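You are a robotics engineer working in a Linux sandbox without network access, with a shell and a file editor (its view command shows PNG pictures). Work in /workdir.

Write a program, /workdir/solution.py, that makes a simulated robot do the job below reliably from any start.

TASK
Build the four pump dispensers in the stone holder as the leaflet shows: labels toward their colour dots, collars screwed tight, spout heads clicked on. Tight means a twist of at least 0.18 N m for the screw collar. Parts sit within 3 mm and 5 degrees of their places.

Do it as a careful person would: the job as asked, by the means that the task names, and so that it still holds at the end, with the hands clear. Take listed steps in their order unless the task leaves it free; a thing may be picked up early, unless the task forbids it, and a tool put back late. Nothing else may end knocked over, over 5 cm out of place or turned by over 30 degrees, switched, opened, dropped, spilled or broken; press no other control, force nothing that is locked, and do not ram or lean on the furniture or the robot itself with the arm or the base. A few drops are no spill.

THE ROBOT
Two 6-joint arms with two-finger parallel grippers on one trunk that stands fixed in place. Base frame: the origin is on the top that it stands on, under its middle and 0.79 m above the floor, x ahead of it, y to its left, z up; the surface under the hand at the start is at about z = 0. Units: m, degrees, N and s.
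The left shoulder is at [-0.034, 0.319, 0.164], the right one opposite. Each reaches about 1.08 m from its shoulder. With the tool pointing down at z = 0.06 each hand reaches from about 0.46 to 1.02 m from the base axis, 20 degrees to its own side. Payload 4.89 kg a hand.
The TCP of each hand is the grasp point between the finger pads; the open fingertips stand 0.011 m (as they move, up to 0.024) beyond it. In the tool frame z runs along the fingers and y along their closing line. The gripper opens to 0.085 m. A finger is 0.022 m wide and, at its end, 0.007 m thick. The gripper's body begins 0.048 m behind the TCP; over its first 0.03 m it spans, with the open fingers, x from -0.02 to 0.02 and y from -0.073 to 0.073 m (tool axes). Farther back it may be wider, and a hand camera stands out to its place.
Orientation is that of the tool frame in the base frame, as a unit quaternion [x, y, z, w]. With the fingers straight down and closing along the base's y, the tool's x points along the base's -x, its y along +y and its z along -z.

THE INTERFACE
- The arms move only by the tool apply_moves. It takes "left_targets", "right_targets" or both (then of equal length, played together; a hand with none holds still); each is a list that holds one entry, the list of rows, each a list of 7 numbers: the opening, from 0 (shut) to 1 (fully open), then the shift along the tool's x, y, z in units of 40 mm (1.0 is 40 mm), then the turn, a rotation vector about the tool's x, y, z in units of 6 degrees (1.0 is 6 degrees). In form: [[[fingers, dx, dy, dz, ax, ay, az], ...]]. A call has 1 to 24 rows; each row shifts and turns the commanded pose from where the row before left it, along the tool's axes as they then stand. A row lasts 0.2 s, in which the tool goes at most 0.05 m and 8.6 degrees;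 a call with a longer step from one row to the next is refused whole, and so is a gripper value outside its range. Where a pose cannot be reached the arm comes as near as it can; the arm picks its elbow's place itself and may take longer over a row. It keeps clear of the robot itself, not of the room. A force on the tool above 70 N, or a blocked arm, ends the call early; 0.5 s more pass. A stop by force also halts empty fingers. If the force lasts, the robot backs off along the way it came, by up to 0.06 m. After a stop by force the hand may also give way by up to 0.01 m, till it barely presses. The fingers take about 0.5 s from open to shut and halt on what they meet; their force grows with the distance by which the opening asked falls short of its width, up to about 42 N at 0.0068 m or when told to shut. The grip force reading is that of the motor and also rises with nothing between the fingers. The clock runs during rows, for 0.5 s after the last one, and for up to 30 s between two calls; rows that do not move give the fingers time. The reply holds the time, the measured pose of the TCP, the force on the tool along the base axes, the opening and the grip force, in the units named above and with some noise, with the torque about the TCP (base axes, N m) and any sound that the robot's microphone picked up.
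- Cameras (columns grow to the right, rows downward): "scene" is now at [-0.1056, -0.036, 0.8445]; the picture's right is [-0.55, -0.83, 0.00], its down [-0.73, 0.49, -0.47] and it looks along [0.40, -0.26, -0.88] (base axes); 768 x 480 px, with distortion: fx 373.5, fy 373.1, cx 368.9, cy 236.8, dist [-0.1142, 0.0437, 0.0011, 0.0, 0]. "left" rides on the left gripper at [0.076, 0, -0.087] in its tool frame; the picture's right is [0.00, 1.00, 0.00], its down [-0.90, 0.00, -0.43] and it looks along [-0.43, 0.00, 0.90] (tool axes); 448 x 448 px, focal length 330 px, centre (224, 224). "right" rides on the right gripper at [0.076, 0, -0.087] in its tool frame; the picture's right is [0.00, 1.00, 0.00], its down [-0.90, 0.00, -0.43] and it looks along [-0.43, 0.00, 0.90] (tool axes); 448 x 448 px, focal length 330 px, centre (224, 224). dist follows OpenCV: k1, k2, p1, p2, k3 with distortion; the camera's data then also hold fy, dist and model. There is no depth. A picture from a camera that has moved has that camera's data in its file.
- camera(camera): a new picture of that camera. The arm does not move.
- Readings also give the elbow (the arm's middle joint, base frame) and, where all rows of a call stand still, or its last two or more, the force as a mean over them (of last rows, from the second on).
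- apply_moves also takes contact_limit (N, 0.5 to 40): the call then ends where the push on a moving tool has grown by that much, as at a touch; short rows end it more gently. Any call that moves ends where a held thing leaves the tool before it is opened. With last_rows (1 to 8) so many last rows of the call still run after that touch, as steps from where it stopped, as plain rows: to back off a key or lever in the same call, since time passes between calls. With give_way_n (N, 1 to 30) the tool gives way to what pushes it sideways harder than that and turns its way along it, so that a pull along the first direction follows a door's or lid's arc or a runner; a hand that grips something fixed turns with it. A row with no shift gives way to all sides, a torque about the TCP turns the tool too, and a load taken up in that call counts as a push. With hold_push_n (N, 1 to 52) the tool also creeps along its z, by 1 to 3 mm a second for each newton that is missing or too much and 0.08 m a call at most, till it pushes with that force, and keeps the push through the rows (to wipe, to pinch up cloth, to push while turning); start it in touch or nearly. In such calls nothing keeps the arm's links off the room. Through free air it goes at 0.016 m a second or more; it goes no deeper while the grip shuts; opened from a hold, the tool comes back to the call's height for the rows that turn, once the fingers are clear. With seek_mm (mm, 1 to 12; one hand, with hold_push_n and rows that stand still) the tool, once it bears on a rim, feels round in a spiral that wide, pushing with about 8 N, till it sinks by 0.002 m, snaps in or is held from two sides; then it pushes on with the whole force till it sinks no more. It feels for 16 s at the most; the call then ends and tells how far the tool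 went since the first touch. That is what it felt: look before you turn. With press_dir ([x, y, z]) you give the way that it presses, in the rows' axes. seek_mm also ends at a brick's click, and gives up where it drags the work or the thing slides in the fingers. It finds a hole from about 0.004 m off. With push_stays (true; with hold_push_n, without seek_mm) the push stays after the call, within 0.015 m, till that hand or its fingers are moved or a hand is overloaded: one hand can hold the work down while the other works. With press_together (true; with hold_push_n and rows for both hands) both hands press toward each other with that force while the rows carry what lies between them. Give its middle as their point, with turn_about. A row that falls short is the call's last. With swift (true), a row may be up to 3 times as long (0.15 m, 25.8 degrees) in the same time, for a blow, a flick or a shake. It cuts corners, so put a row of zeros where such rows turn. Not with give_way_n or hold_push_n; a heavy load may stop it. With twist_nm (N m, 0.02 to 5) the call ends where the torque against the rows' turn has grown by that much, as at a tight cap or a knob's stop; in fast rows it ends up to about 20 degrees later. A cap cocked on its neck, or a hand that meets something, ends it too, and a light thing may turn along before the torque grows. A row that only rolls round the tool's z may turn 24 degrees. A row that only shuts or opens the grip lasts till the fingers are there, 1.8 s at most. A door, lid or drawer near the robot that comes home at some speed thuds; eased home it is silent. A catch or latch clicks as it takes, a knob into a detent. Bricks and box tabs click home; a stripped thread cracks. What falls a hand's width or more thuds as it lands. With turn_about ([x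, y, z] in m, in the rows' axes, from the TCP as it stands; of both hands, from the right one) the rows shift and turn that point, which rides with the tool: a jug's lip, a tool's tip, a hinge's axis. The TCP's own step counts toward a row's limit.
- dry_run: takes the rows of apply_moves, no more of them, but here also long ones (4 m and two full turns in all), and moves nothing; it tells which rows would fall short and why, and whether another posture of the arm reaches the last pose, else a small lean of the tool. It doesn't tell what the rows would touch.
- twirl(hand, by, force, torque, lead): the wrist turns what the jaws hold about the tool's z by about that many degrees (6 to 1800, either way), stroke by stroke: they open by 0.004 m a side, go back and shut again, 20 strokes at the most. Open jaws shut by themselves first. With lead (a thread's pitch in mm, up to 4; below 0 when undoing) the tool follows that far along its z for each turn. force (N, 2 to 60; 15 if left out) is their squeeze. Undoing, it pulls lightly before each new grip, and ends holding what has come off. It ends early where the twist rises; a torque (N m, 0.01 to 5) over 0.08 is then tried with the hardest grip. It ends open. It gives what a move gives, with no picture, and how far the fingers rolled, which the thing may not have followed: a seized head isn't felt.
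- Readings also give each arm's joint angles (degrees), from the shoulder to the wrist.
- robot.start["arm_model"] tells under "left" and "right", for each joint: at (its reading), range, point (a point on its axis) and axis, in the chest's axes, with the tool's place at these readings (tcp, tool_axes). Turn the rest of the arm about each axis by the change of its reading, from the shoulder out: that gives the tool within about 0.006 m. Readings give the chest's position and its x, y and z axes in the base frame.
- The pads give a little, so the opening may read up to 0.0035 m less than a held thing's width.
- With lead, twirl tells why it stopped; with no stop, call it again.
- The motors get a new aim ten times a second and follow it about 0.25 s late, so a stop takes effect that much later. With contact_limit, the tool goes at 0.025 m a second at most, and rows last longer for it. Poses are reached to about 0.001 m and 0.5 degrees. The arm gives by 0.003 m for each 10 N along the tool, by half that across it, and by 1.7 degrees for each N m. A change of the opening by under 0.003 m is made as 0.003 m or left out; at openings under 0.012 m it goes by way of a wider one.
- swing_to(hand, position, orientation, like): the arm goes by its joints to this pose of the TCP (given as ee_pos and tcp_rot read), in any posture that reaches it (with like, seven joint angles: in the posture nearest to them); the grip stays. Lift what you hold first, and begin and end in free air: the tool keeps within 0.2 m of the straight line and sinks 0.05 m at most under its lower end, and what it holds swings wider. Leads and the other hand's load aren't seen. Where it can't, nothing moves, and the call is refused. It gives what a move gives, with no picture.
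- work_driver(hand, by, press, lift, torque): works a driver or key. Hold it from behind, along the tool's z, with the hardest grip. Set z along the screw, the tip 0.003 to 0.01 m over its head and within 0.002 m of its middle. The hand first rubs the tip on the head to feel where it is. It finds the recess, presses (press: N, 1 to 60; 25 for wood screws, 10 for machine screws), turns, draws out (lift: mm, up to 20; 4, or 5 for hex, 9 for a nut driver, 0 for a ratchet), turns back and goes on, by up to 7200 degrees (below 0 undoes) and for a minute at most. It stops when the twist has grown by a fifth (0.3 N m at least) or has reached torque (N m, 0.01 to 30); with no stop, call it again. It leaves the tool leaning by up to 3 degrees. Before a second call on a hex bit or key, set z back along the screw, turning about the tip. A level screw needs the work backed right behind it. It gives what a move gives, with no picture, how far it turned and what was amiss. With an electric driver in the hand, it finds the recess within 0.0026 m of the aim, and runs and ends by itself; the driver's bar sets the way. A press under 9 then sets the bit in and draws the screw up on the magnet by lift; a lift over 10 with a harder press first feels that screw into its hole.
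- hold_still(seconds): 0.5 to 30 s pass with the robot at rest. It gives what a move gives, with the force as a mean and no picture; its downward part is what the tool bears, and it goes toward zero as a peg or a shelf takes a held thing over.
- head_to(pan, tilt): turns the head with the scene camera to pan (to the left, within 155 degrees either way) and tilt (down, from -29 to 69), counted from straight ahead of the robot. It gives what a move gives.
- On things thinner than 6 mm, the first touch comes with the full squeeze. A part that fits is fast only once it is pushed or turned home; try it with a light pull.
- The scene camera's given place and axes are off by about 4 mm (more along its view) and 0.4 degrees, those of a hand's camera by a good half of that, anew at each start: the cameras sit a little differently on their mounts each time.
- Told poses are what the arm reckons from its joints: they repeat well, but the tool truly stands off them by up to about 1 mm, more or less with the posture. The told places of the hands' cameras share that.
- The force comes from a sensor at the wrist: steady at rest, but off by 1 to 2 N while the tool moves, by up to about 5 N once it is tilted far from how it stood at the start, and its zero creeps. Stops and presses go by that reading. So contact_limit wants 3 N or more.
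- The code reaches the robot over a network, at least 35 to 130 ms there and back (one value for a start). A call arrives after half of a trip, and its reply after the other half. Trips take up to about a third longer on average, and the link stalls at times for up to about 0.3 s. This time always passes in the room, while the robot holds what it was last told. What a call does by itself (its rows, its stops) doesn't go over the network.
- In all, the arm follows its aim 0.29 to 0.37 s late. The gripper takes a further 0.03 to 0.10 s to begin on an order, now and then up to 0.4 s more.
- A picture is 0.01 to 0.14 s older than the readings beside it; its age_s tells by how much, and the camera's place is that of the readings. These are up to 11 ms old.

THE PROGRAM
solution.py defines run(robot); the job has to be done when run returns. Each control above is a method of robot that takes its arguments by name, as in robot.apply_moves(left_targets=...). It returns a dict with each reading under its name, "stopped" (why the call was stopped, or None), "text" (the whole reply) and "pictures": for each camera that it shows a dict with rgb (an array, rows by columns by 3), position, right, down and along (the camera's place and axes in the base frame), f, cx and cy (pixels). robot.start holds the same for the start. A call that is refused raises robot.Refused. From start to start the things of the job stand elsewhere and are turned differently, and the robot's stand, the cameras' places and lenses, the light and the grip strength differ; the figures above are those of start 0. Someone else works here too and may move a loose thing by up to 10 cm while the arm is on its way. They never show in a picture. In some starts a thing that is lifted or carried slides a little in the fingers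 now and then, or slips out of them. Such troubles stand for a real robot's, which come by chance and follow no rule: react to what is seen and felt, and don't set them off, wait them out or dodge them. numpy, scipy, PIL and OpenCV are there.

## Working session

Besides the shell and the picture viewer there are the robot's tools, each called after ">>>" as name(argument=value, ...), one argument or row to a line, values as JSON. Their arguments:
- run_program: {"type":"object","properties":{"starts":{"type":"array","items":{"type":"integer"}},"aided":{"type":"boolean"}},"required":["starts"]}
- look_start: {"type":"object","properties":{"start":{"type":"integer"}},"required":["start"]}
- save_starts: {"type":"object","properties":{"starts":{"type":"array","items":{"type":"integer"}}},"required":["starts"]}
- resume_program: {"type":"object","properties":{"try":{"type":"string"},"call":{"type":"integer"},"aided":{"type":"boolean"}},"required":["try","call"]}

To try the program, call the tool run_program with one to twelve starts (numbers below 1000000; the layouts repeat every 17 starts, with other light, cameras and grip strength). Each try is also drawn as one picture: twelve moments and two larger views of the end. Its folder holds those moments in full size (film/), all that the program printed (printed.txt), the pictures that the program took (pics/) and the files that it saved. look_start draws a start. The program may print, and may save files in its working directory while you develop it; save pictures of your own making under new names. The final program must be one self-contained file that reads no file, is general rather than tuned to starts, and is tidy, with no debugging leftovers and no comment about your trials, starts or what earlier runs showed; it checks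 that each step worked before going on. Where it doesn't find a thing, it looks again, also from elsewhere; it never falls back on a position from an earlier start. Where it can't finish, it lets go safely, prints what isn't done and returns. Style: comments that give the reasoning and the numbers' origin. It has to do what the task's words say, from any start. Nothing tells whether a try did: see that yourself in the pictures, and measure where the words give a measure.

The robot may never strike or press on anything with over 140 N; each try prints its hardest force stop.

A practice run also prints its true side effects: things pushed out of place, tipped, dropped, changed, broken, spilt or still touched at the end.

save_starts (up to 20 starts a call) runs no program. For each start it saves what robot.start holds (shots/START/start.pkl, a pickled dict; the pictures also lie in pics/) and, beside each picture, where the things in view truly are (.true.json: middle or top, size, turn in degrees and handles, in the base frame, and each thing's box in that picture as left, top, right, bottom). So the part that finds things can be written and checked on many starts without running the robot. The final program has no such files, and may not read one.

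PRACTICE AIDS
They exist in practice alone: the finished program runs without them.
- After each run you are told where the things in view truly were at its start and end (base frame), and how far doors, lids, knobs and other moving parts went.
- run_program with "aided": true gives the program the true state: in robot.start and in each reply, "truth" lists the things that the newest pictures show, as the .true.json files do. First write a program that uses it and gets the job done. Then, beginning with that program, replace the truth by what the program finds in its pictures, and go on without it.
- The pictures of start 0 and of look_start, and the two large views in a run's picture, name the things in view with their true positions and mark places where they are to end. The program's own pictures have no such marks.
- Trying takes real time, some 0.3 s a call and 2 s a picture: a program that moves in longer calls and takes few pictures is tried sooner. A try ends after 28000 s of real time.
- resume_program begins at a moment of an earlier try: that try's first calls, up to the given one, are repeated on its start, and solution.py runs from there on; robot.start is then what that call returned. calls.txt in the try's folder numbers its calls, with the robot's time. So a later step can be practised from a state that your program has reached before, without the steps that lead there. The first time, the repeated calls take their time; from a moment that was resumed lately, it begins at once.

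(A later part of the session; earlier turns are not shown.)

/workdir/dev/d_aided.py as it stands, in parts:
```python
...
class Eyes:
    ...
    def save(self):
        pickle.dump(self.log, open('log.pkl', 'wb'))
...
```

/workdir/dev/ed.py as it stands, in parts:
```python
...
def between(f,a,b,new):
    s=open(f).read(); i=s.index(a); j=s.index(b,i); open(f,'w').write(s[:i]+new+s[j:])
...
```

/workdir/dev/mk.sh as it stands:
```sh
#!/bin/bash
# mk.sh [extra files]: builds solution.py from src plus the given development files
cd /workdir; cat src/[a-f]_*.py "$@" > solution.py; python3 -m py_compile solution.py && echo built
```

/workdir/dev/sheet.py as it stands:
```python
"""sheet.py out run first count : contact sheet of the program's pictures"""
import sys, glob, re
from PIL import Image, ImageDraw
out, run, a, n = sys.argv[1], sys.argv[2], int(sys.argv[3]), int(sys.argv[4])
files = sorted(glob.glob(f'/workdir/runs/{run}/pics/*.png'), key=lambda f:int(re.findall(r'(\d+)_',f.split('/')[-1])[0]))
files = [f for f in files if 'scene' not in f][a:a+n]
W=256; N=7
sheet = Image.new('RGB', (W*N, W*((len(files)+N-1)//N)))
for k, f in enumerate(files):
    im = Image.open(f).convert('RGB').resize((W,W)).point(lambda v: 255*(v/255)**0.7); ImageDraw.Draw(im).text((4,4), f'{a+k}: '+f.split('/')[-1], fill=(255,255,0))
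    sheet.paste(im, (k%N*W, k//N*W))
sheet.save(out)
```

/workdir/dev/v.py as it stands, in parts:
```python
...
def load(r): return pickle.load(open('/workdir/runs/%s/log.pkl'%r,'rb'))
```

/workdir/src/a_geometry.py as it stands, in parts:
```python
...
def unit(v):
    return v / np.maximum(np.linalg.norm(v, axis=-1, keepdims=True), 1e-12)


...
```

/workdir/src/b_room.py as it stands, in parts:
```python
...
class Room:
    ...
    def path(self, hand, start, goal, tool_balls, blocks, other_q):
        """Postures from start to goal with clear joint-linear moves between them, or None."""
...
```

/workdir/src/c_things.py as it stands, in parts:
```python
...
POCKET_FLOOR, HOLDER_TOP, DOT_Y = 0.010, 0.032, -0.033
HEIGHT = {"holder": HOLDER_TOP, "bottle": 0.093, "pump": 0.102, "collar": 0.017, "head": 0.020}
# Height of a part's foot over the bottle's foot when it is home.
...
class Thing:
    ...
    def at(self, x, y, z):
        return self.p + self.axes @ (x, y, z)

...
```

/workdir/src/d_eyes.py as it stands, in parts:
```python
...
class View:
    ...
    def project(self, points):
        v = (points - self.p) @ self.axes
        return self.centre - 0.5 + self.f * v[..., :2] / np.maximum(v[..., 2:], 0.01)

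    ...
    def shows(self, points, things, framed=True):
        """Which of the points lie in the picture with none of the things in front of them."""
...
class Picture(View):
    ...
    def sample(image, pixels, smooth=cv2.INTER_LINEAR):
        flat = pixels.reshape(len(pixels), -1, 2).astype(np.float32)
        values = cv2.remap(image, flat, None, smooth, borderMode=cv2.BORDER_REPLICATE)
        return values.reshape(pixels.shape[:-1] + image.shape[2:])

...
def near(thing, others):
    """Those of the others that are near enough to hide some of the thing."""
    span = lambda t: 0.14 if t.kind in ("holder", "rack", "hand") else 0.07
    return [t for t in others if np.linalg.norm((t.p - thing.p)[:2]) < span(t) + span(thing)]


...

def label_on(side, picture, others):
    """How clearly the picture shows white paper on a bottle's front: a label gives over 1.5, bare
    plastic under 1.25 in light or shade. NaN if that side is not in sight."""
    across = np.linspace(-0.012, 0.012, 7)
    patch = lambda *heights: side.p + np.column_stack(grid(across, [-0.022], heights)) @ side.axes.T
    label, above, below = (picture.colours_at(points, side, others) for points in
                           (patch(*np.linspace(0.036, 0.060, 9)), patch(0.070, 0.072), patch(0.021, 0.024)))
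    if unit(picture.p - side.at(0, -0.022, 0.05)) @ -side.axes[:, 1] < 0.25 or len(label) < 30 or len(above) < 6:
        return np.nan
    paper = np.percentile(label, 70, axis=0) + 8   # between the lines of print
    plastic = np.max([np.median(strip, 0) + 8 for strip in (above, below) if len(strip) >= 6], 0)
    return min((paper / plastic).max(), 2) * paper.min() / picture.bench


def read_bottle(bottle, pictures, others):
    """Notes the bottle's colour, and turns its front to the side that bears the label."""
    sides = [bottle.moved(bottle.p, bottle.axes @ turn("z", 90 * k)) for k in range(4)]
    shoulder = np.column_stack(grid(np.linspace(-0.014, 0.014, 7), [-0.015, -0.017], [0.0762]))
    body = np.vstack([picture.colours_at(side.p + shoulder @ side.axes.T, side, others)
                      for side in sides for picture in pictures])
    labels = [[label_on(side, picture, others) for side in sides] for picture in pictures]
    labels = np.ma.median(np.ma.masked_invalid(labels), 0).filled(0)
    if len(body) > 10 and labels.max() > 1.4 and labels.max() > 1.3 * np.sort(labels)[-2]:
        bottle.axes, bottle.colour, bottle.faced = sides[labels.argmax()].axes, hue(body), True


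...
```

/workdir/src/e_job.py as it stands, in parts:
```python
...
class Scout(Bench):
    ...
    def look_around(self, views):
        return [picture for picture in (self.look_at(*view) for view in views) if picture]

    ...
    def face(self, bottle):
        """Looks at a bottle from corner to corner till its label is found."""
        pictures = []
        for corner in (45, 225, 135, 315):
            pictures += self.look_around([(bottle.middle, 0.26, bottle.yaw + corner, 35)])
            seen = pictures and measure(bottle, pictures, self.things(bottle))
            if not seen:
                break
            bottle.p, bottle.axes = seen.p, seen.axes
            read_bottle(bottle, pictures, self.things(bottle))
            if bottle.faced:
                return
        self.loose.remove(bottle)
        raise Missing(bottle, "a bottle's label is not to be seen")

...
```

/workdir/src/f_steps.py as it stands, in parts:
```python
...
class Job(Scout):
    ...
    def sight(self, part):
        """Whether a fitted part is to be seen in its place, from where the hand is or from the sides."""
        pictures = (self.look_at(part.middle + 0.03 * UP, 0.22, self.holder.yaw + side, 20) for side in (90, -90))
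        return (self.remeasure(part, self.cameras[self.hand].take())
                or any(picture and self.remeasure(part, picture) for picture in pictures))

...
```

```bash
cd /workdir; tail -n 2 tmp/l0.txt; tail -n 2 tmp/l1.txt; cat > dev/labview.py <<'E'
import pickle, numpy as np, sys
from PIL import Image, ImageDraw
D=pickle.load(open('/workdir/tmp/lab0.pkl','rb'))+pickle.load(open('/workdir/tmp/lab1.pkl','rb'))
def show(items,out,key='old'):
    N=18; W,H=96,170
    sh=Image.new('RGB',(N*W,H*((len(items)+N-1)//N)))
    for i,d in enumerate(items):
        a=np.clip(d['rgb'],0,255)*np.where(d['shown'],1,0.3)[...,None]
        im=Image.fromarray((255*(a[::-1]/255)**0.7).astype(np.uint8)).resize((90,154),Image.BILINEAR)
        sh.paste(im,(i%N*W,i//N*H+14)); ImageDraw.Draw(sh).text((i%N*W,i//N*H),'%.2f c%.2f %s'%(d[key],d['cos'],d['run'].split('start')[1]),fill=(255,255,0))
    sh.save(out)
if __name__=='__main__':
    ok=[d for d in D if np.isfinite(d['old'])]
    lab=sorted((d for d in ok if d['side']==0),key=lambda d:d['old']); bare=sorted((d for d in ok if d['side']!=0),key=lambda d:-d['old'])
    print(len(D),len(lab),len(bare))
    print(np.percentile([d['old'] for d in lab],[0,1,2,5,10,25,50]).round(2),np.percentile([d['old'] for d in bare],[50,75,90,95,99,100]).round(2))
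    show(lab[:54]+bare[:54],'/workdir/tmp/s.png')
E
python3 dev/labview.py
```

```text
/workdir/runs/036_start107 789
/workdir/runs/036_start109 822
/workdir/runs/036_start106 919
/workdir/runs/036_start108 935
1757 600 643
[1.04 1.24 1.28 1.66 1.87 2.09 2.51] [0.39 0.54 0.73 0.89 1.13 1.86]
```

View /workdir/tmp/s.png

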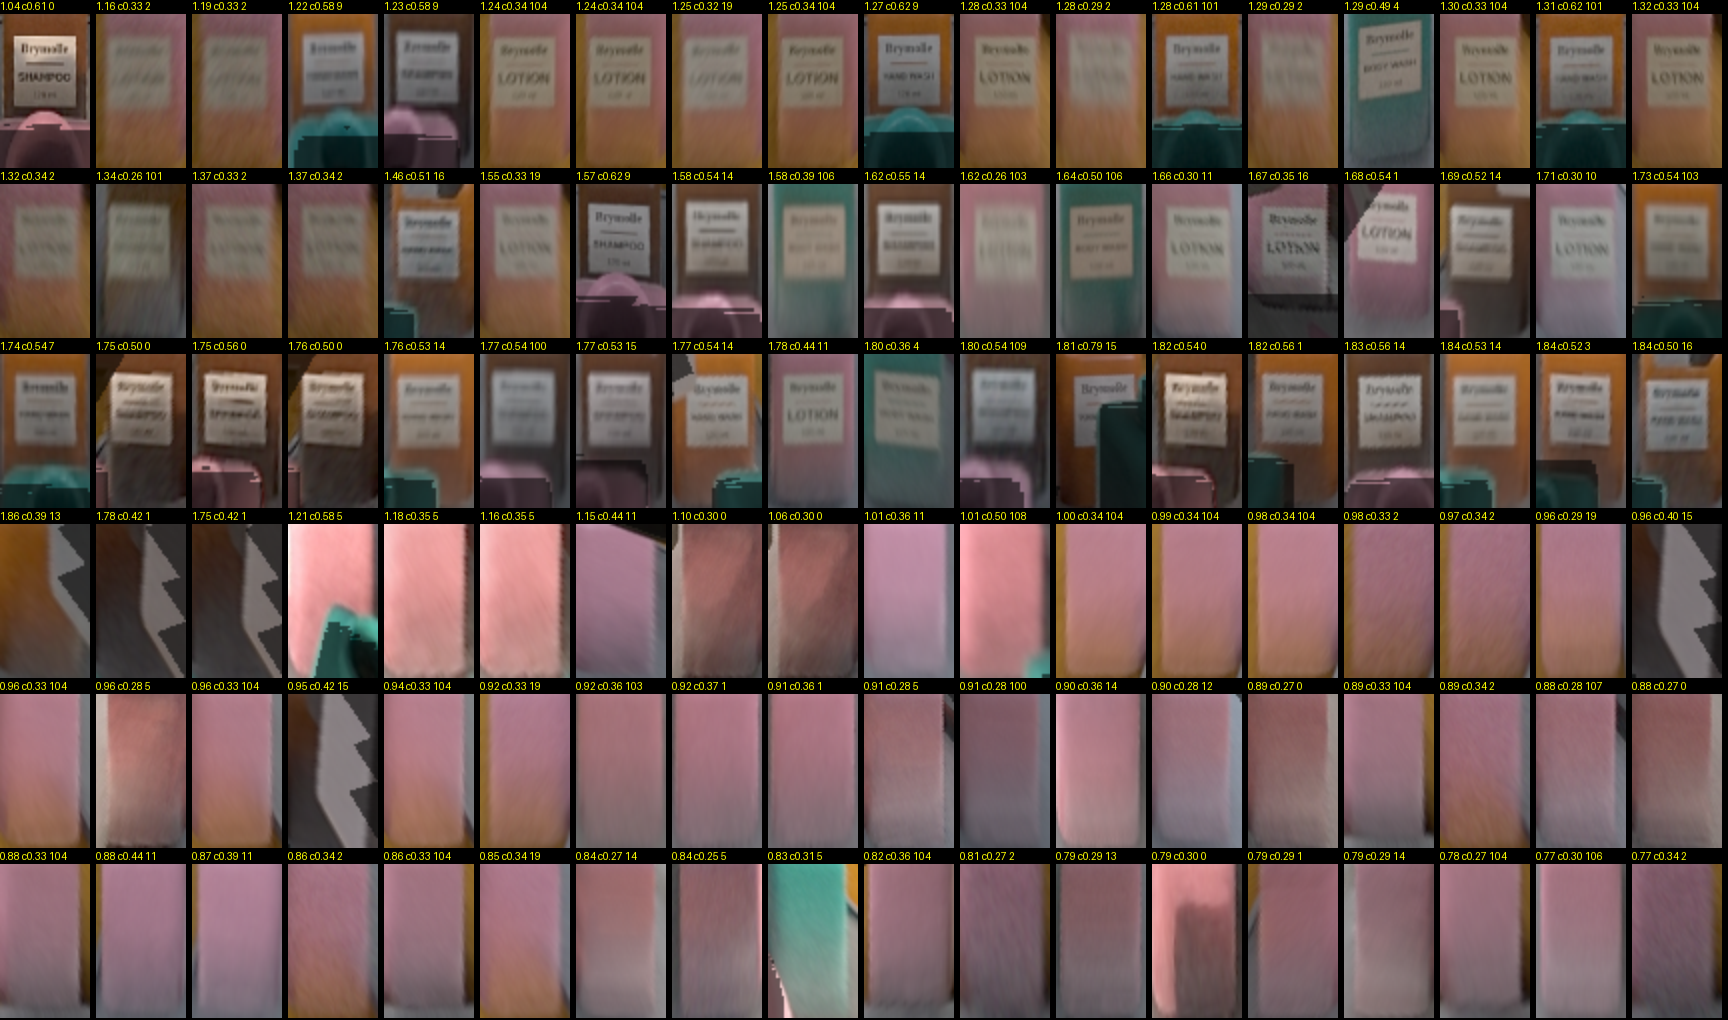

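```bash
cd /workdir; cat > dev/labtry.py <<'E'
import sys; sys.path.insert(0,'/workdir/dev')
from labview import *
np.set_printoptions(linewidth=200,precision=2,suppress=True)
L=[d for d in D if d['side']==0 and d['shown'].mean()>0.95 and d['cos']>0.3]
m=np.median([np.log(d['rgb']+8).max(-1)*0+np.log(d['rgb']+8).min(-1)-np.log(d['rgb']+8).min(-1)[36:60,10:35].mean() for d in L],0)
print('z profile',[(z,round(float(m[z,14:31].mean()),2)) for z in range(24,76)])
print('x profile',[(x-22,round(float(m[34:62,x].mean()),2)) for x in range(45)])
def f1(d,zi=(34,37),zo=(25,28),ti=(62,64),to=(69,72),inner=True,band=(36,61),q=70):
    rgb,sh=d['rgb'],d['shown']
    get=lambda zs,xs:(lambda z,x: rgb[z,x+22][sh[z,x+22]])(*[a.ravel() for a in np.meshgrid(zs,xs,indexing='ij')])
    xs=np.arange(-12,13,4)
    lab=get(np.arange(36,61,3),xs); ab=get([70,72],xs); be=get([24,26],xs)
    if len(lab)<30 or len(ab)<6: return np.nan
    paper=np.percentile(lab,q,axis=0)+8
    strips=[np.median(s,0)+8 for s in (ab,be) if len(s)>=6]
    return min((paper/s).max() for s in strips)
def f2(d):
    rgb,sh=d['rgb'],d['shown']
    def get(zs,xs):
        z,x=[a.ravel() for a in np.meshgrid(zs,xs,indexing='ij')]; return rgb[z,x+22][sh[z,x+22]]
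    xs=np.arange(-12,13,4); zs=np.arange(36,61,4)
    edges=[(get([58,60,62,64],xs),get([69,71],xs)),(get([33,35,37],xs),get([25,27],xs)),(get(zs,[-13,-11]),get(zs,[-18,-17])),(get(zs,[11,13]),get(zs,[17,18]))]
    st=[((np.percentile(a,70,axis=0)+8)/(np.median(b,0)+8)).max() for a,b in edges if len(a)>=8 and len(b)>=8]
    return st
def f3(d):
    st=f2(d); return np.median(st) if len(st)>=3 else np.nan
def f4(d):
    st=f2(d); return min(st) if len(st)>=3 else np.nan
def f5(d):   # top edge, by hue: how much the weakest channel gains on the strongest
    rgb,sh=d['rgb'],d['shown']
    def get(zs,xs):
        z,x=[a.ravel() for a in np.meshgrid(zs,xs,indexing='ij')]; return rgb[z,x+22][sh[z,x+22]]
    xs=np.arange(-12,13,4); a,b=get([56,58,60,62,64],xs),get([69,71],xs)
    if len(a)<20 or len(b)<8: return np.nan
    return ((np.percentile(a,70,axis=0)+8)/(np.median(b,0)+8)).max()
def f6(d):
    rgb,sh=d['rgb'],d['shown']
    def get(zs,xs):
        z,x=[a.ravel() for a in np.meshgrid(zs,xs,indexing='ij')]; return rgb[z,x+22][sh[z,x+22]]
    xs=np.arange(-12,13,4); zs=np.arange(48,63,2)
    edges=[(get([58,60,62,64],xs),get([69,71],xs)),(get(zs,[-13,-11]),get(zs,[-18,-17])),(get(zs,[11,13]),get(zs,[17,18]))]
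    st=[((np.percentile(a,70,axis=0)+8)/(np.median(b,0)+8)).max() for a,b in edges if len(a)>=8 and len(b)>=8]
    return min(st) if len(st)==3 else np.nan
if __name__=='__main__':
  for name,f in dict(old=lambda d:d['old'],f1=f1,f3=f3,f4=f4,f5=f5,f6=f6).items():
    for d in D: d[name]=f(d) if d['cos']>0.25 else np.nan
    lab=[d[name] for d in D if d['side']==0 and np.isfinite(d[name])]; bare=[d[name] for d in D if d['side'] and np.isfinite(d[name])]
    print(name,len(lab),len(bare),'label',np.sort(lab)[:6],np.percentile(lab,[2,5,25,50]),'| bare',np.percentile(bare,[50,95,98]),np.sort(bare)[-8:])
  k=sys.argv[1]; ok=[d for d in D if np.isfinite(d[k])]
  show(sorted((d for d in ok if d['side']==0),key=lambda d:d[k])[:36]+sorted((d for d in ok if d['side']),key=lambda d:-d[k])[:36],'/workdir/tmp/s.png',k)
E
python3 dev/labtry.py f3
```

```text
z profile [(24, -0.87), (25, -0.86), (26, -0.84), (27, -0.79), (28, -0.65), (29, -0.48), (30, -0.29), (31, -0.13), (32, -0.05), (33, -0.01), (34, -0.01), (35, -0.02), (36, -0.02), (37, 0.0), (38, 0.03), (39, 0.05), (40, 0.06), (41, 0.05), (42, 0.01), (43, -0.05), (44, -0.11), (45, -0.13), (46, -0.08), (47, -0.0), (48, 0.05), (49, 0.07), (50, 0.05), (51, 0.04), (52, 0.06), (53, 0.09), (54, 0.1), (55, 0.09), (56, 0.02), (57, -0.07), (58, -0.14), (59, -0.12), (60, -0.04), (61, 0.06), (62, 0.11), (63, 0.12), (64, 0.06), (65, -0.11), (66, -0.35), (67, -0.67), (68, -0.95), (69, -1.1), (70, -1.17), (71, -1.21), (72, -1.22), (73, -1.21), (74, -1.18), (75, -1.12)]
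x profile [(-22, -0.91), (-21, -0.88), (-20, -0.95), (-19, -0.98), (-18, -0.87), (-17, -0.67), (-16, -0.37), (-15, -0.06), (-14, 0.09), (-13, 0.08), (-12, 0.05), (-11, 0.03), (-10, 0.02), (-9, 0.02), (-8, 0.02), (-7, 0.02), (-6, 0.02), (-5, 0.0), (-4, 0.0), (-3, 0.01), (-2, 0.0), (-1, 0.0), (0, 0.01), (1, 0.0), (2, -0.0), (3, -0.01), (4, -0.01), (5, -0.01), (6, -0.01), (7, -0.01), (8, -0.01), (9, 0.0), (10, 0.02), (11, 0.04), (12, 0.06), (13, 0.09), (14, 0.08), (15, -0.08), (16, -0.44), (17, -0.76), (18, -0.87), (19, -0.95), (20, -0.98), (21, -0.97), (22, -0.9)]
old 600 643 label [1.04 1.16 1.19 1.22 1.23 1.24] [1.28 1.66 2.09 2.51] | bare [0.39 0.89 0.98] [1.1  1.15 1.16 1.18 1.21 1.75 1.78 1.86]
f1 600 643 label [1.03 1.13 1.24 1.24 1.24 1.28] [1.35 1.49 1.9  2.76] | bare [1.01 1.29 1.39] [1.52 1.57 1.68 1.74 1.77 2.18 2.42 2.51]
f3 599 650 label [1.38 1.4  1.41 1.44 1.46 1.46] [1.51 1.59 2.21 3.17] | bare [1.06 1.26 1.33] [1.43 1.44 1.52 1.56 1.66 1.68 2.41 2.52]
f4 599 650 label [0.88 0.96 0.96 1.   1.03 1.04] [1.16 1.3  1.57 2.12] | bare [0.96 1.07 1.1 ] [1.14 1.15 1.15 1.16 1.17 1.18 1.19 1.23]
f5 602 644 label [0.85 1.03 1.04 1.21 1.24 1.25] [1.38 1.46 2.77 3.98] | bare [1.03 1.36 1.5 ] [1.76 1.8  1.89 1.89 2.02 2.76 2.96 4.  ]
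f6 576 631 label [0.96 0.98 0.98 0.99 1.03 1.04] [1.18 1.34 1.62 2.5 ] | bare [0.96 1.13 1.2 ] [1.25 1.26 1.26 1.28 1.3  1.31 1.31 1.32]
```

View /workdir/tmp/s.png

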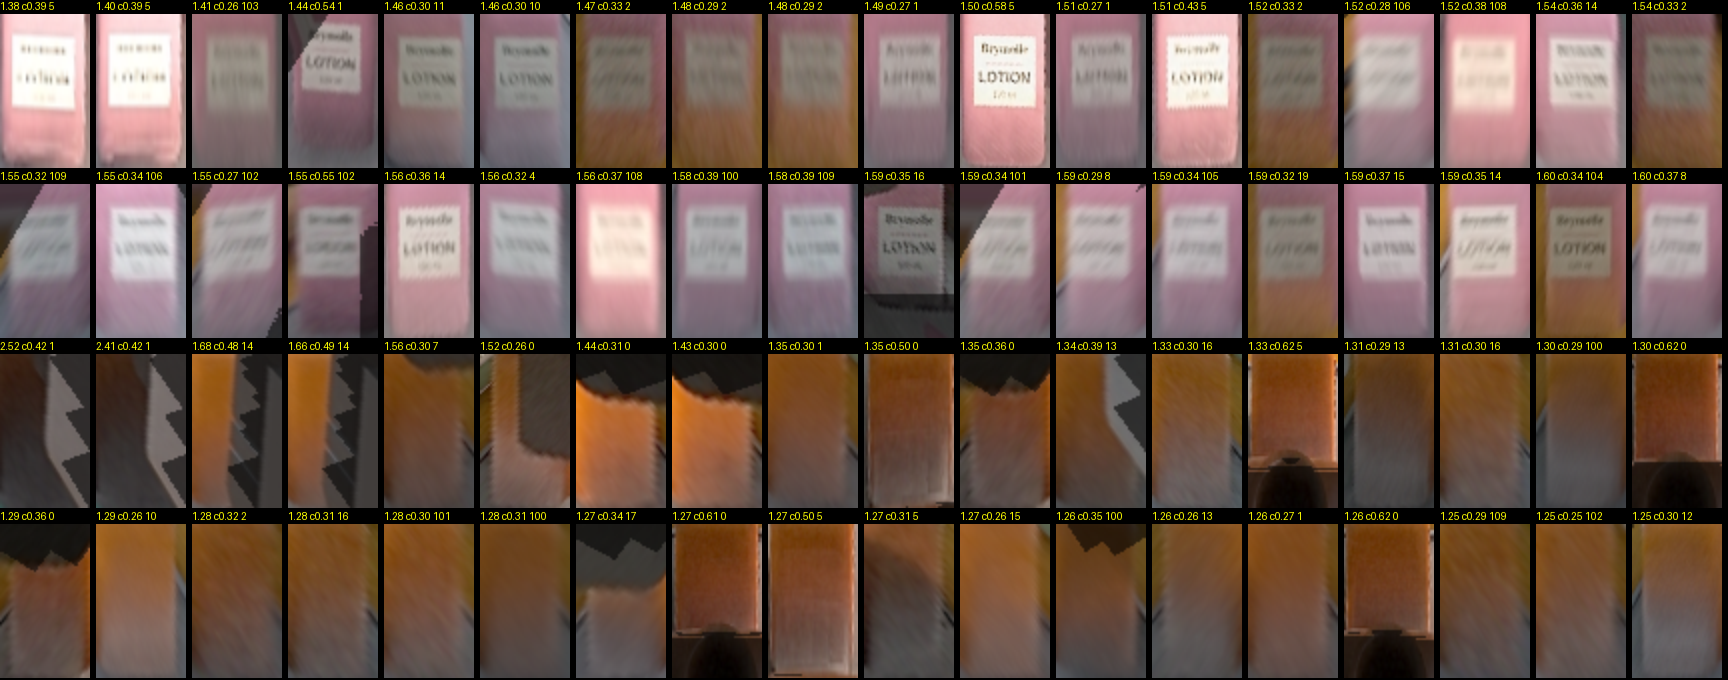

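```bash
cd /workdir; cat > dev/labtry2.py <<'E'
import sys; sys.path.insert(0,'/workdir/dev')
from labview import *
np.set_printoptions(linewidth=220,precision=2,suppress=True)
def steps(d,gap=3,norm='min'):
    rgb,sh=d['rgb'],d['shown']; out=[]
    t=np.arange(-12,13,2)
    for (x,z,nx,nz) in ((t,66+0*t,0,1),(t,29+0*t,0,-1),(16+0*t,48+t,1,0),(-16+0*t,48+t,-1,0)):
        i=(z-gap*nz,x+22-gap*nx); o=(z+gap*nz,x+22+gap*nx)
        ok=sh[i]&sh[o]
        if ok.sum()>=6:
            a,b=rgb[i][ok],rgb[o][ok]
            out.append(np.median({'max':(a-b).max(-1),'min':a.min(-1)-b.min(-1),'mean':(a-b).mean(-1)}[norm]/(a.mean(-1)+8)))
    return np.sort(out)
F={}
for gap in (2,3):
  for norm in ('max','min'):
    F[f'med{gap}{norm}']=lambda d,gap=gap,norm=norm:(lambda s: np.median(s) if len(s)>=3 else np.nan)(steps(d,gap,norm))
    F[f'3rd{gap}{norm}']=lambda d,gap=gap,norm=norm:(lambda s: s[-3] if len(s)>=3 else np.nan)(steps(d,gap,norm))
for name,f in F.items():
    for d in D: d[name]=f(d) if d['cos']>0.25 else np.nan
    lab=[d[name] for d in D if d['side']==0 and np.isfinite(d[name])]; bare=[d[name] for d in D if d['side'] and np.isfinite(d[name])]
    print(name,len(lab),len(bare),'label',np.sort(lab)[:6],np.percentile(lab,[2,5,25,50]),'| bare',np.percentile(bare,[50,95,98]),np.sort(bare)[-8:])
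k=sys.argv[1]; ok=[d for d in D if np.isfinite(d[k])]
show(sorted((d for d in ok if d['side']==0),key=lambda d:d[k])[:36]+sorted((d for d in ok if d['side']),key=lambda d:-d[k])[:36],'/workdir/tmp/s.png',k)
E
python3 dev/labtry2.py 3rd3max
```

```text
med2max 603 652 label [0.18 0.19 0.2  0.2  0.21 0.21] [0.24 0.29 0.41 0.58] | bare [0.02 0.07 0.09] [0.09 0.1  0.1  0.11 0.11 0.12 0.12 0.13]
3rd2max 603 652 label [-0.04  0.02  0.05  0.09  0.1   0.1 ] [0.17 0.23 0.36 0.54] | bare [0.   0.05 0.06] [0.07 0.07 0.07 0.08 0.08 0.08 0.09 0.11]
med2min 603 652 label [0.17 0.17 0.18 0.19 0.19 0.2 ] [0.22 0.26 0.4  0.56] | bare [-0.01  0.04  0.05] [0.07 0.08 0.08 0.08 0.08 0.09 0.09 0.09]
3rd2min 603 652 label [-0.07 -0.03  0.02  0.06  0.09  0.1 ] [0.15 0.21 0.35 0.52] | bare [-0.03  0.02  0.04] [0.04 0.05 0.05 0.06 0.06 0.07 0.08 0.08]
med3max 602 650 label [0.2  0.26 0.27 0.27 0.28 0.28] [0.32 0.35 0.51 0.65] | bare [0.03 0.1  0.12] [0.14 0.14 0.14 0.14 0.14 0.15 0.15 0.15]
3rd3max 602 650 label [0.01 0.03 0.15 0.2  0.21 0.22] [0.26 0.3  0.44 0.61] | bare [0.   0.07 0.09] [0.1  0.1  0.1  0.1  0.11 0.11 0.11 0.12]
med3min 602 650 label [0.15 0.2  0.22 0.23 0.24 0.24] [0.27 0.3  0.48 0.63] | bare [-0.02  0.06  0.09] [0.11 0.11 0.11 0.12 0.12 0.12 0.13 0.14]
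3rd3min 602 650 label [-0.03  0.    0.07  0.18  0.18  0.19] [0.22 0.27 0.41 0.57] | bare [-0.04  0.03  0.06] [0.07 0.08 0.08 0.09 0.09 0.1  0.1  0.11]
```

View /workdir/tmp/s.png

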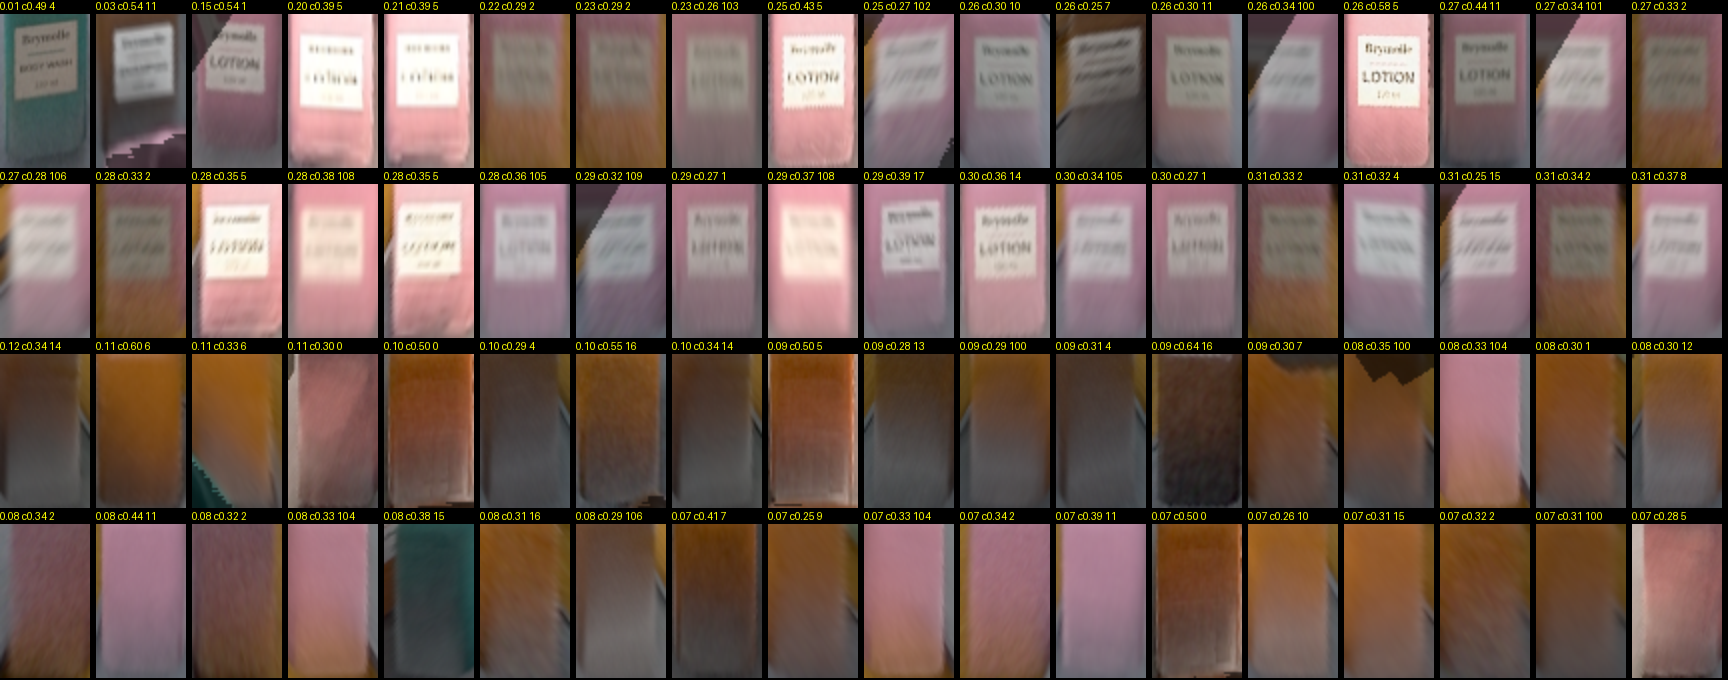

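```bash
cd /workdir; export OMP_NUM_THREADS=1 OPENBLAS_NUM_THREADS=1; cat > /tmp/e.py <<'E'
import sys
sys.path.insert(0,'/workdir/dev'); from ed import *
between(D,'def label_on(','def read_bottle(','''def label_on(side, picture, others):
    """How much brighter a bottle's front is inside a label's edges than 6 mm farther out, as a share
    of its brightness; NaN if that side is not in sight. Light and shade change little over so short
    a way: paper gives over 0.25, bare plastic under 0.15."""
    if unit(picture.p - side.at(*LABEL_MIDDLE)) @ -side.axes[:, 1] < 0.25:
        return np.nan
    steps, screens = [], [side] + near(side, others) + picture.hand
    for outward in np.array([(1, 0, 0), (-1, 0, 0), (0, 0, 1), (0, 0, -1)]):
        edge = LABEL_MIDDLE + outward * LABEL_HALF + np.outer(np.linspace(-0.012, 0.012, 13), abs(outward[::-1]))
        pairs = [side.p + (edge + offset * outward) @ side.axes.T for offset in (-0.003, 0.003)]
        shown = np.all([picture.shows(points, screens) for points in pairs], 0)
        if shown.sum() >= 6:
            paper, plastic = (picture.sample(picture.rgb, picture.project(points[shown])) for points in pairs)
            steps.append(np.median((paper - plastic).max(-1) / (paper.mean(-1) + 8)))
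    return np.median(steps) if len(steps) > 2 else np.nan


''')
sub(D,'''    labels = np.ma.median(np.ma.masked_invalid(labels), 0).filled(0)
    if len(body) > 10 and labels.max() > 1.4 and labels.max() > 1.3 * np.sort(labels)[-2]:
''','''    labels = np.ma.median(np.ma.masked_invalid(labels), 0).filled(-1)
    least = 0.1 if labels.min() > -1 else 0.23   # with all four sides seen, one of them has to be it
    if len(body) > 10 and labels.max() > max(least, 1.5 * np.sort(labels)[-2]):
''')
sub(C,'''HEIGHT = {''','''LABEL_MIDDLE, LABEL_HALF = np.array([0, -0.022, 0.0475]), np.array([0.016, 0, 0.0185])   # on a bottle
HEIGHT = {''')
sub(E,'''        """Looks at a bottle from corner to corner till its label is found."""
        pictures = []
        for corner in (45, 225, 135, 315):
            pictures += self.look_around([(bottle.middle, 0.26, bottle.yaw + corner, 35)])
''','''        """Looks at a bottle from its corners, and then straight at its sides, till its label is found."""
        pictures = []
        for side in (45, 225, 135, 315, 0, 90, 180, 270):
            pictures += self.look_around([(bottle.middle, 0.26, bottle.yaw + side, 35)])
''')
E
python3 /tmp/e.py && dev/mk.sh; (python3 dev/labdata.py 0 > tmp/l0.txt 2>&1 &  python3 dev/labdata.py 1 > tmp/l1.txt 2>&1; wait); tail -n 1 tmp/l0.txt; python3 dev/labview.py
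```

```text
built
/workdir/runs/036_start109 822
1757 601 646
[0.2  0.29 0.32 0.35 0.38 0.51 0.65] [0.03 0.06 0.09 0.1  0.13 0.16]
```

```bash
cd /workdir; python3 dev/sheet.py tmp/s2.png 036_start109 0 63; awk 'NR>1{d=$2-p; if(d>12) print $0, d} {p=$2}' runs/036_start109/calls.txt
```

```text
14 78.9 s apply_moves 33.2
34 143.1 s apply_moves 22.6
98 291.3 s apply_moves 15.4
119 361.5 s apply_moves 22.1
183 519.2 s apply_moves 16.6
314 841.8 s twirl 64.6
315 862.6 s twirl 20.8
325 940.7 s twirl 64.1
326 961.9 s twirl 21.2
336 1043.3 s twirl 67.2
337 1064.7 s twirl 21.4
347 1145.5 s twirl 65.2
348 1169.3 s twirl 23.8
386 1261.5 s apply_moves 21.4
390 1293.1 s apply_moves 27.2
```

View /workdir/tmp/s2.png

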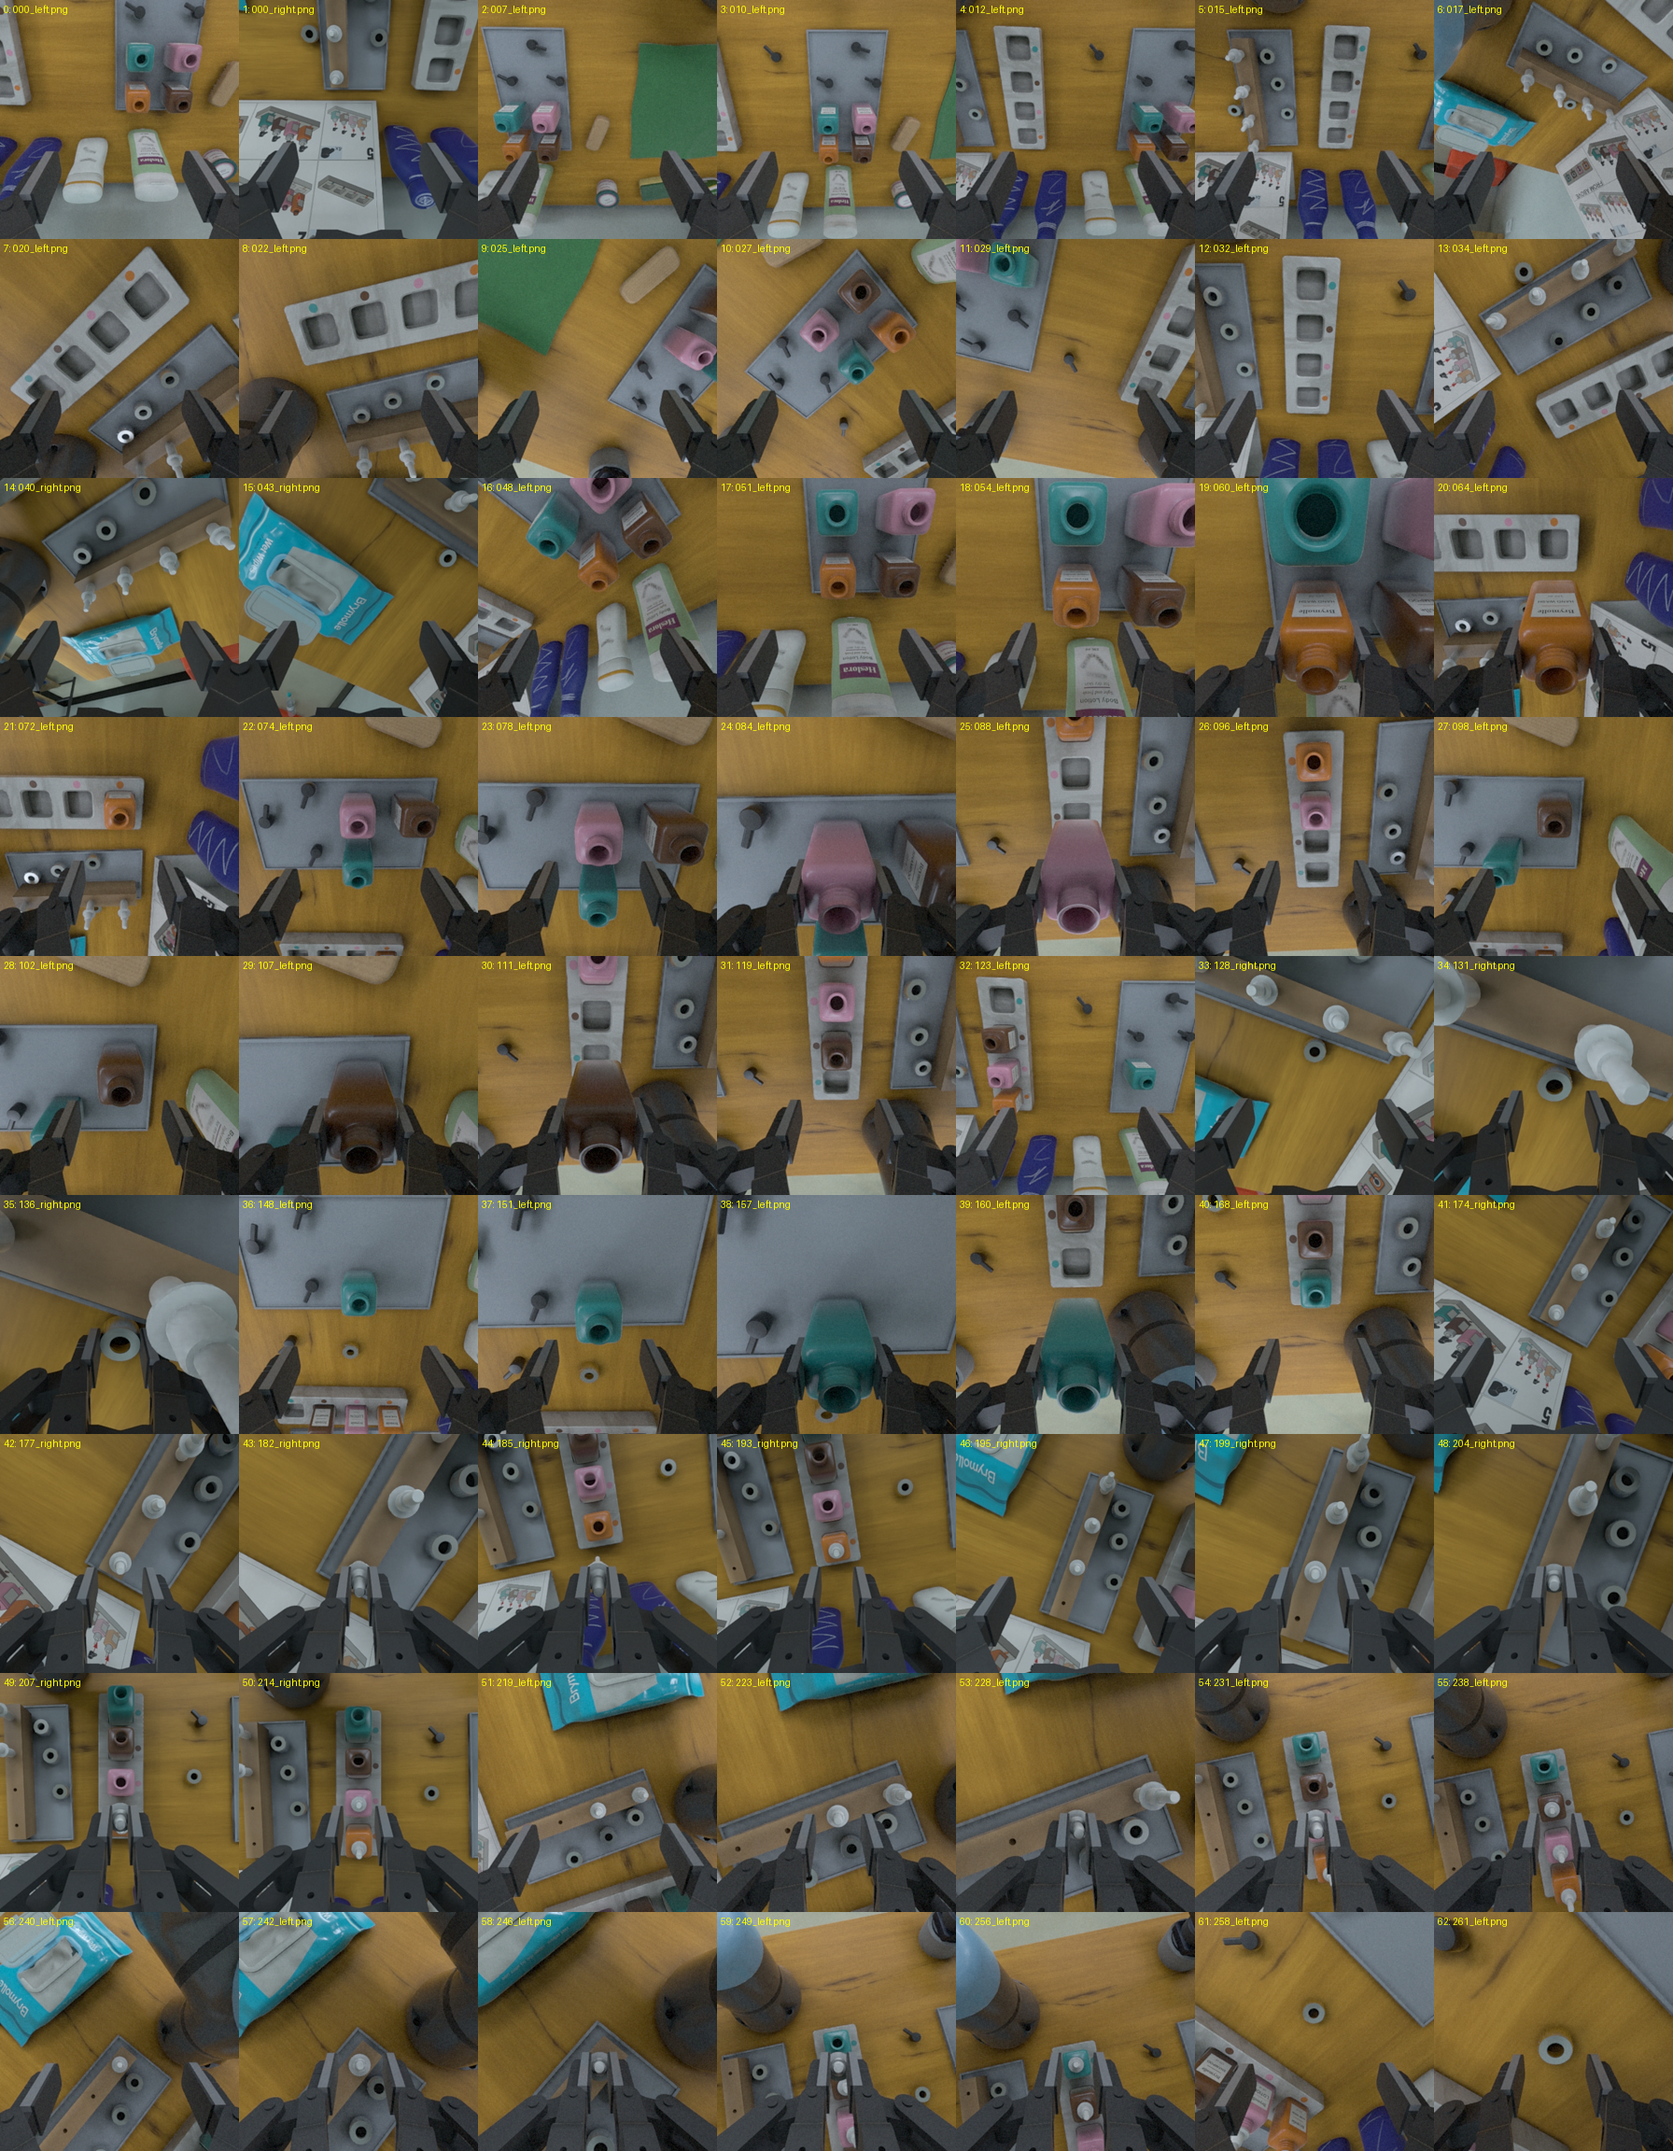

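```bash
cd /workdir; python3 dev/sheet.py tmp/s2.png 036_start109 63 35; sed -n '236,312p' runs/036_start109/calls.txt | awk '{printf "%s %s %s | ", $1,$2,substr($4,1,3)}'; cat dev/x_fast.py; cat dev/notable.sh
```

```text
236 629.4 app | 237 630.6 app | 238 633.4 app | 239 634.5 app | 240 635.9 app | 241 636.0 cam | 242 639.8 app | 243 640.0 cam | 244 645.3 app | 245 646.5 app | 246 646.6 cam | 247 649.3 app | 248 650.5 app | 249 652.3 app | 250 654.1 app | 251 654.2 cam | 252 656.9 app | 253 659.7 app | 254 659.9 cam | 255 662.5 app | 256 664.2 app | 257 665.4 app | 258 668.2 app | 259 669.4 app | 260 670.7 app | 261 670.9 cam | 262 676.3 app | 263 676.5 cam | 264 681.4 app | 265 682.6 app | 266 682.7 cam | 267 685.2 app | 268 686.4 app | 269 688.2 app | 270 690.0 app | 271 690.2 cam | 272 693.0 app | 273 698.5 app | 274 698.6 cam | 275 700.8 app | 276 702.8 app | 277 704.0 app | 278 706.6 app | 279 707.8 app | 280 709.2 app | 281 709.3 cam | 282 715.6 app | 283 715.8 cam | 284 720.9 app | 285 722.7 app | 286 725.2 app | 287 725.4 cam | 288 730.5 app | 289 732.3 app | 290 735.5 app | 291 735.8 cam | 292 741.2 app | 293 742.3 app | 294 742.5 cam | 295 744.5 app | 296 745.7 app | 297 747.5 app | 298 749.3 app | 299 749.4 cam | 300 752.1 app | 301 757.1 app | 302 757.2 cam | 303 760.2 app | 304 762.2 app | 305 763.3 app | 306 766.0 app | 307 767.1 app | 308 768.5 app | 309 768.6 cam | 310 771.7 app | 311 771.9 cam | 312 776.0 app | 
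def _no_tighten(self, pocket):
    self.tight[pocket] = True
Job.tighten = _no_tighten
#!/bin/bash
# notable.sh run : only lines that are out of the ordinary
grep -v "changed by as much\|^    feel.*False\|^    read\|heard: snap\|strokes: [0-9]'\]$\|rose to the torque\|^    screw\|gauge rise -\?0\." /workdir/runs/$1/printed.txt | cut -c1-${2:-160} \
| grep -v "measure.*moved \[ *-\?[0-2]\.[0-9]* *-\?[0-2]\.[0-9]* *-\?[0-3]\.[0-9]* *\].*sc \(0.[6789]\|1.0\).*\(ERR \[ *-\?[01]\.. *-\?[01]\.. *-\?[01]\.. *\]\( -\?[0-2]\)\?\( truetilt 1\)\?\|no truth)\|[0-9]\)$" \
| grep -v "in_hand.*moved \[ *-\?[01]\.[0-9]* *-\?[01]\.[0-9]* *-\?0\.[0-9]* *\] turn \[ *-\?[01]\.[0-9]* *-\?[01]\.[0-9]* *-\?[012]\.[0-9]* *\] sc 0.[6789].\( ERR \[ *-\?[01]\.. *-\?[01]\.. *-\?[01]\.. *\]\( -\?[0-2]\)\?\( truetilt 1\)\?\| (no truth)\)\?$" \
| grep -v "^    feel.*True off \[ *-\?[01]\.. *-\?[01]\.. *\([5678]\|15\|16\)\.. *\]"
```

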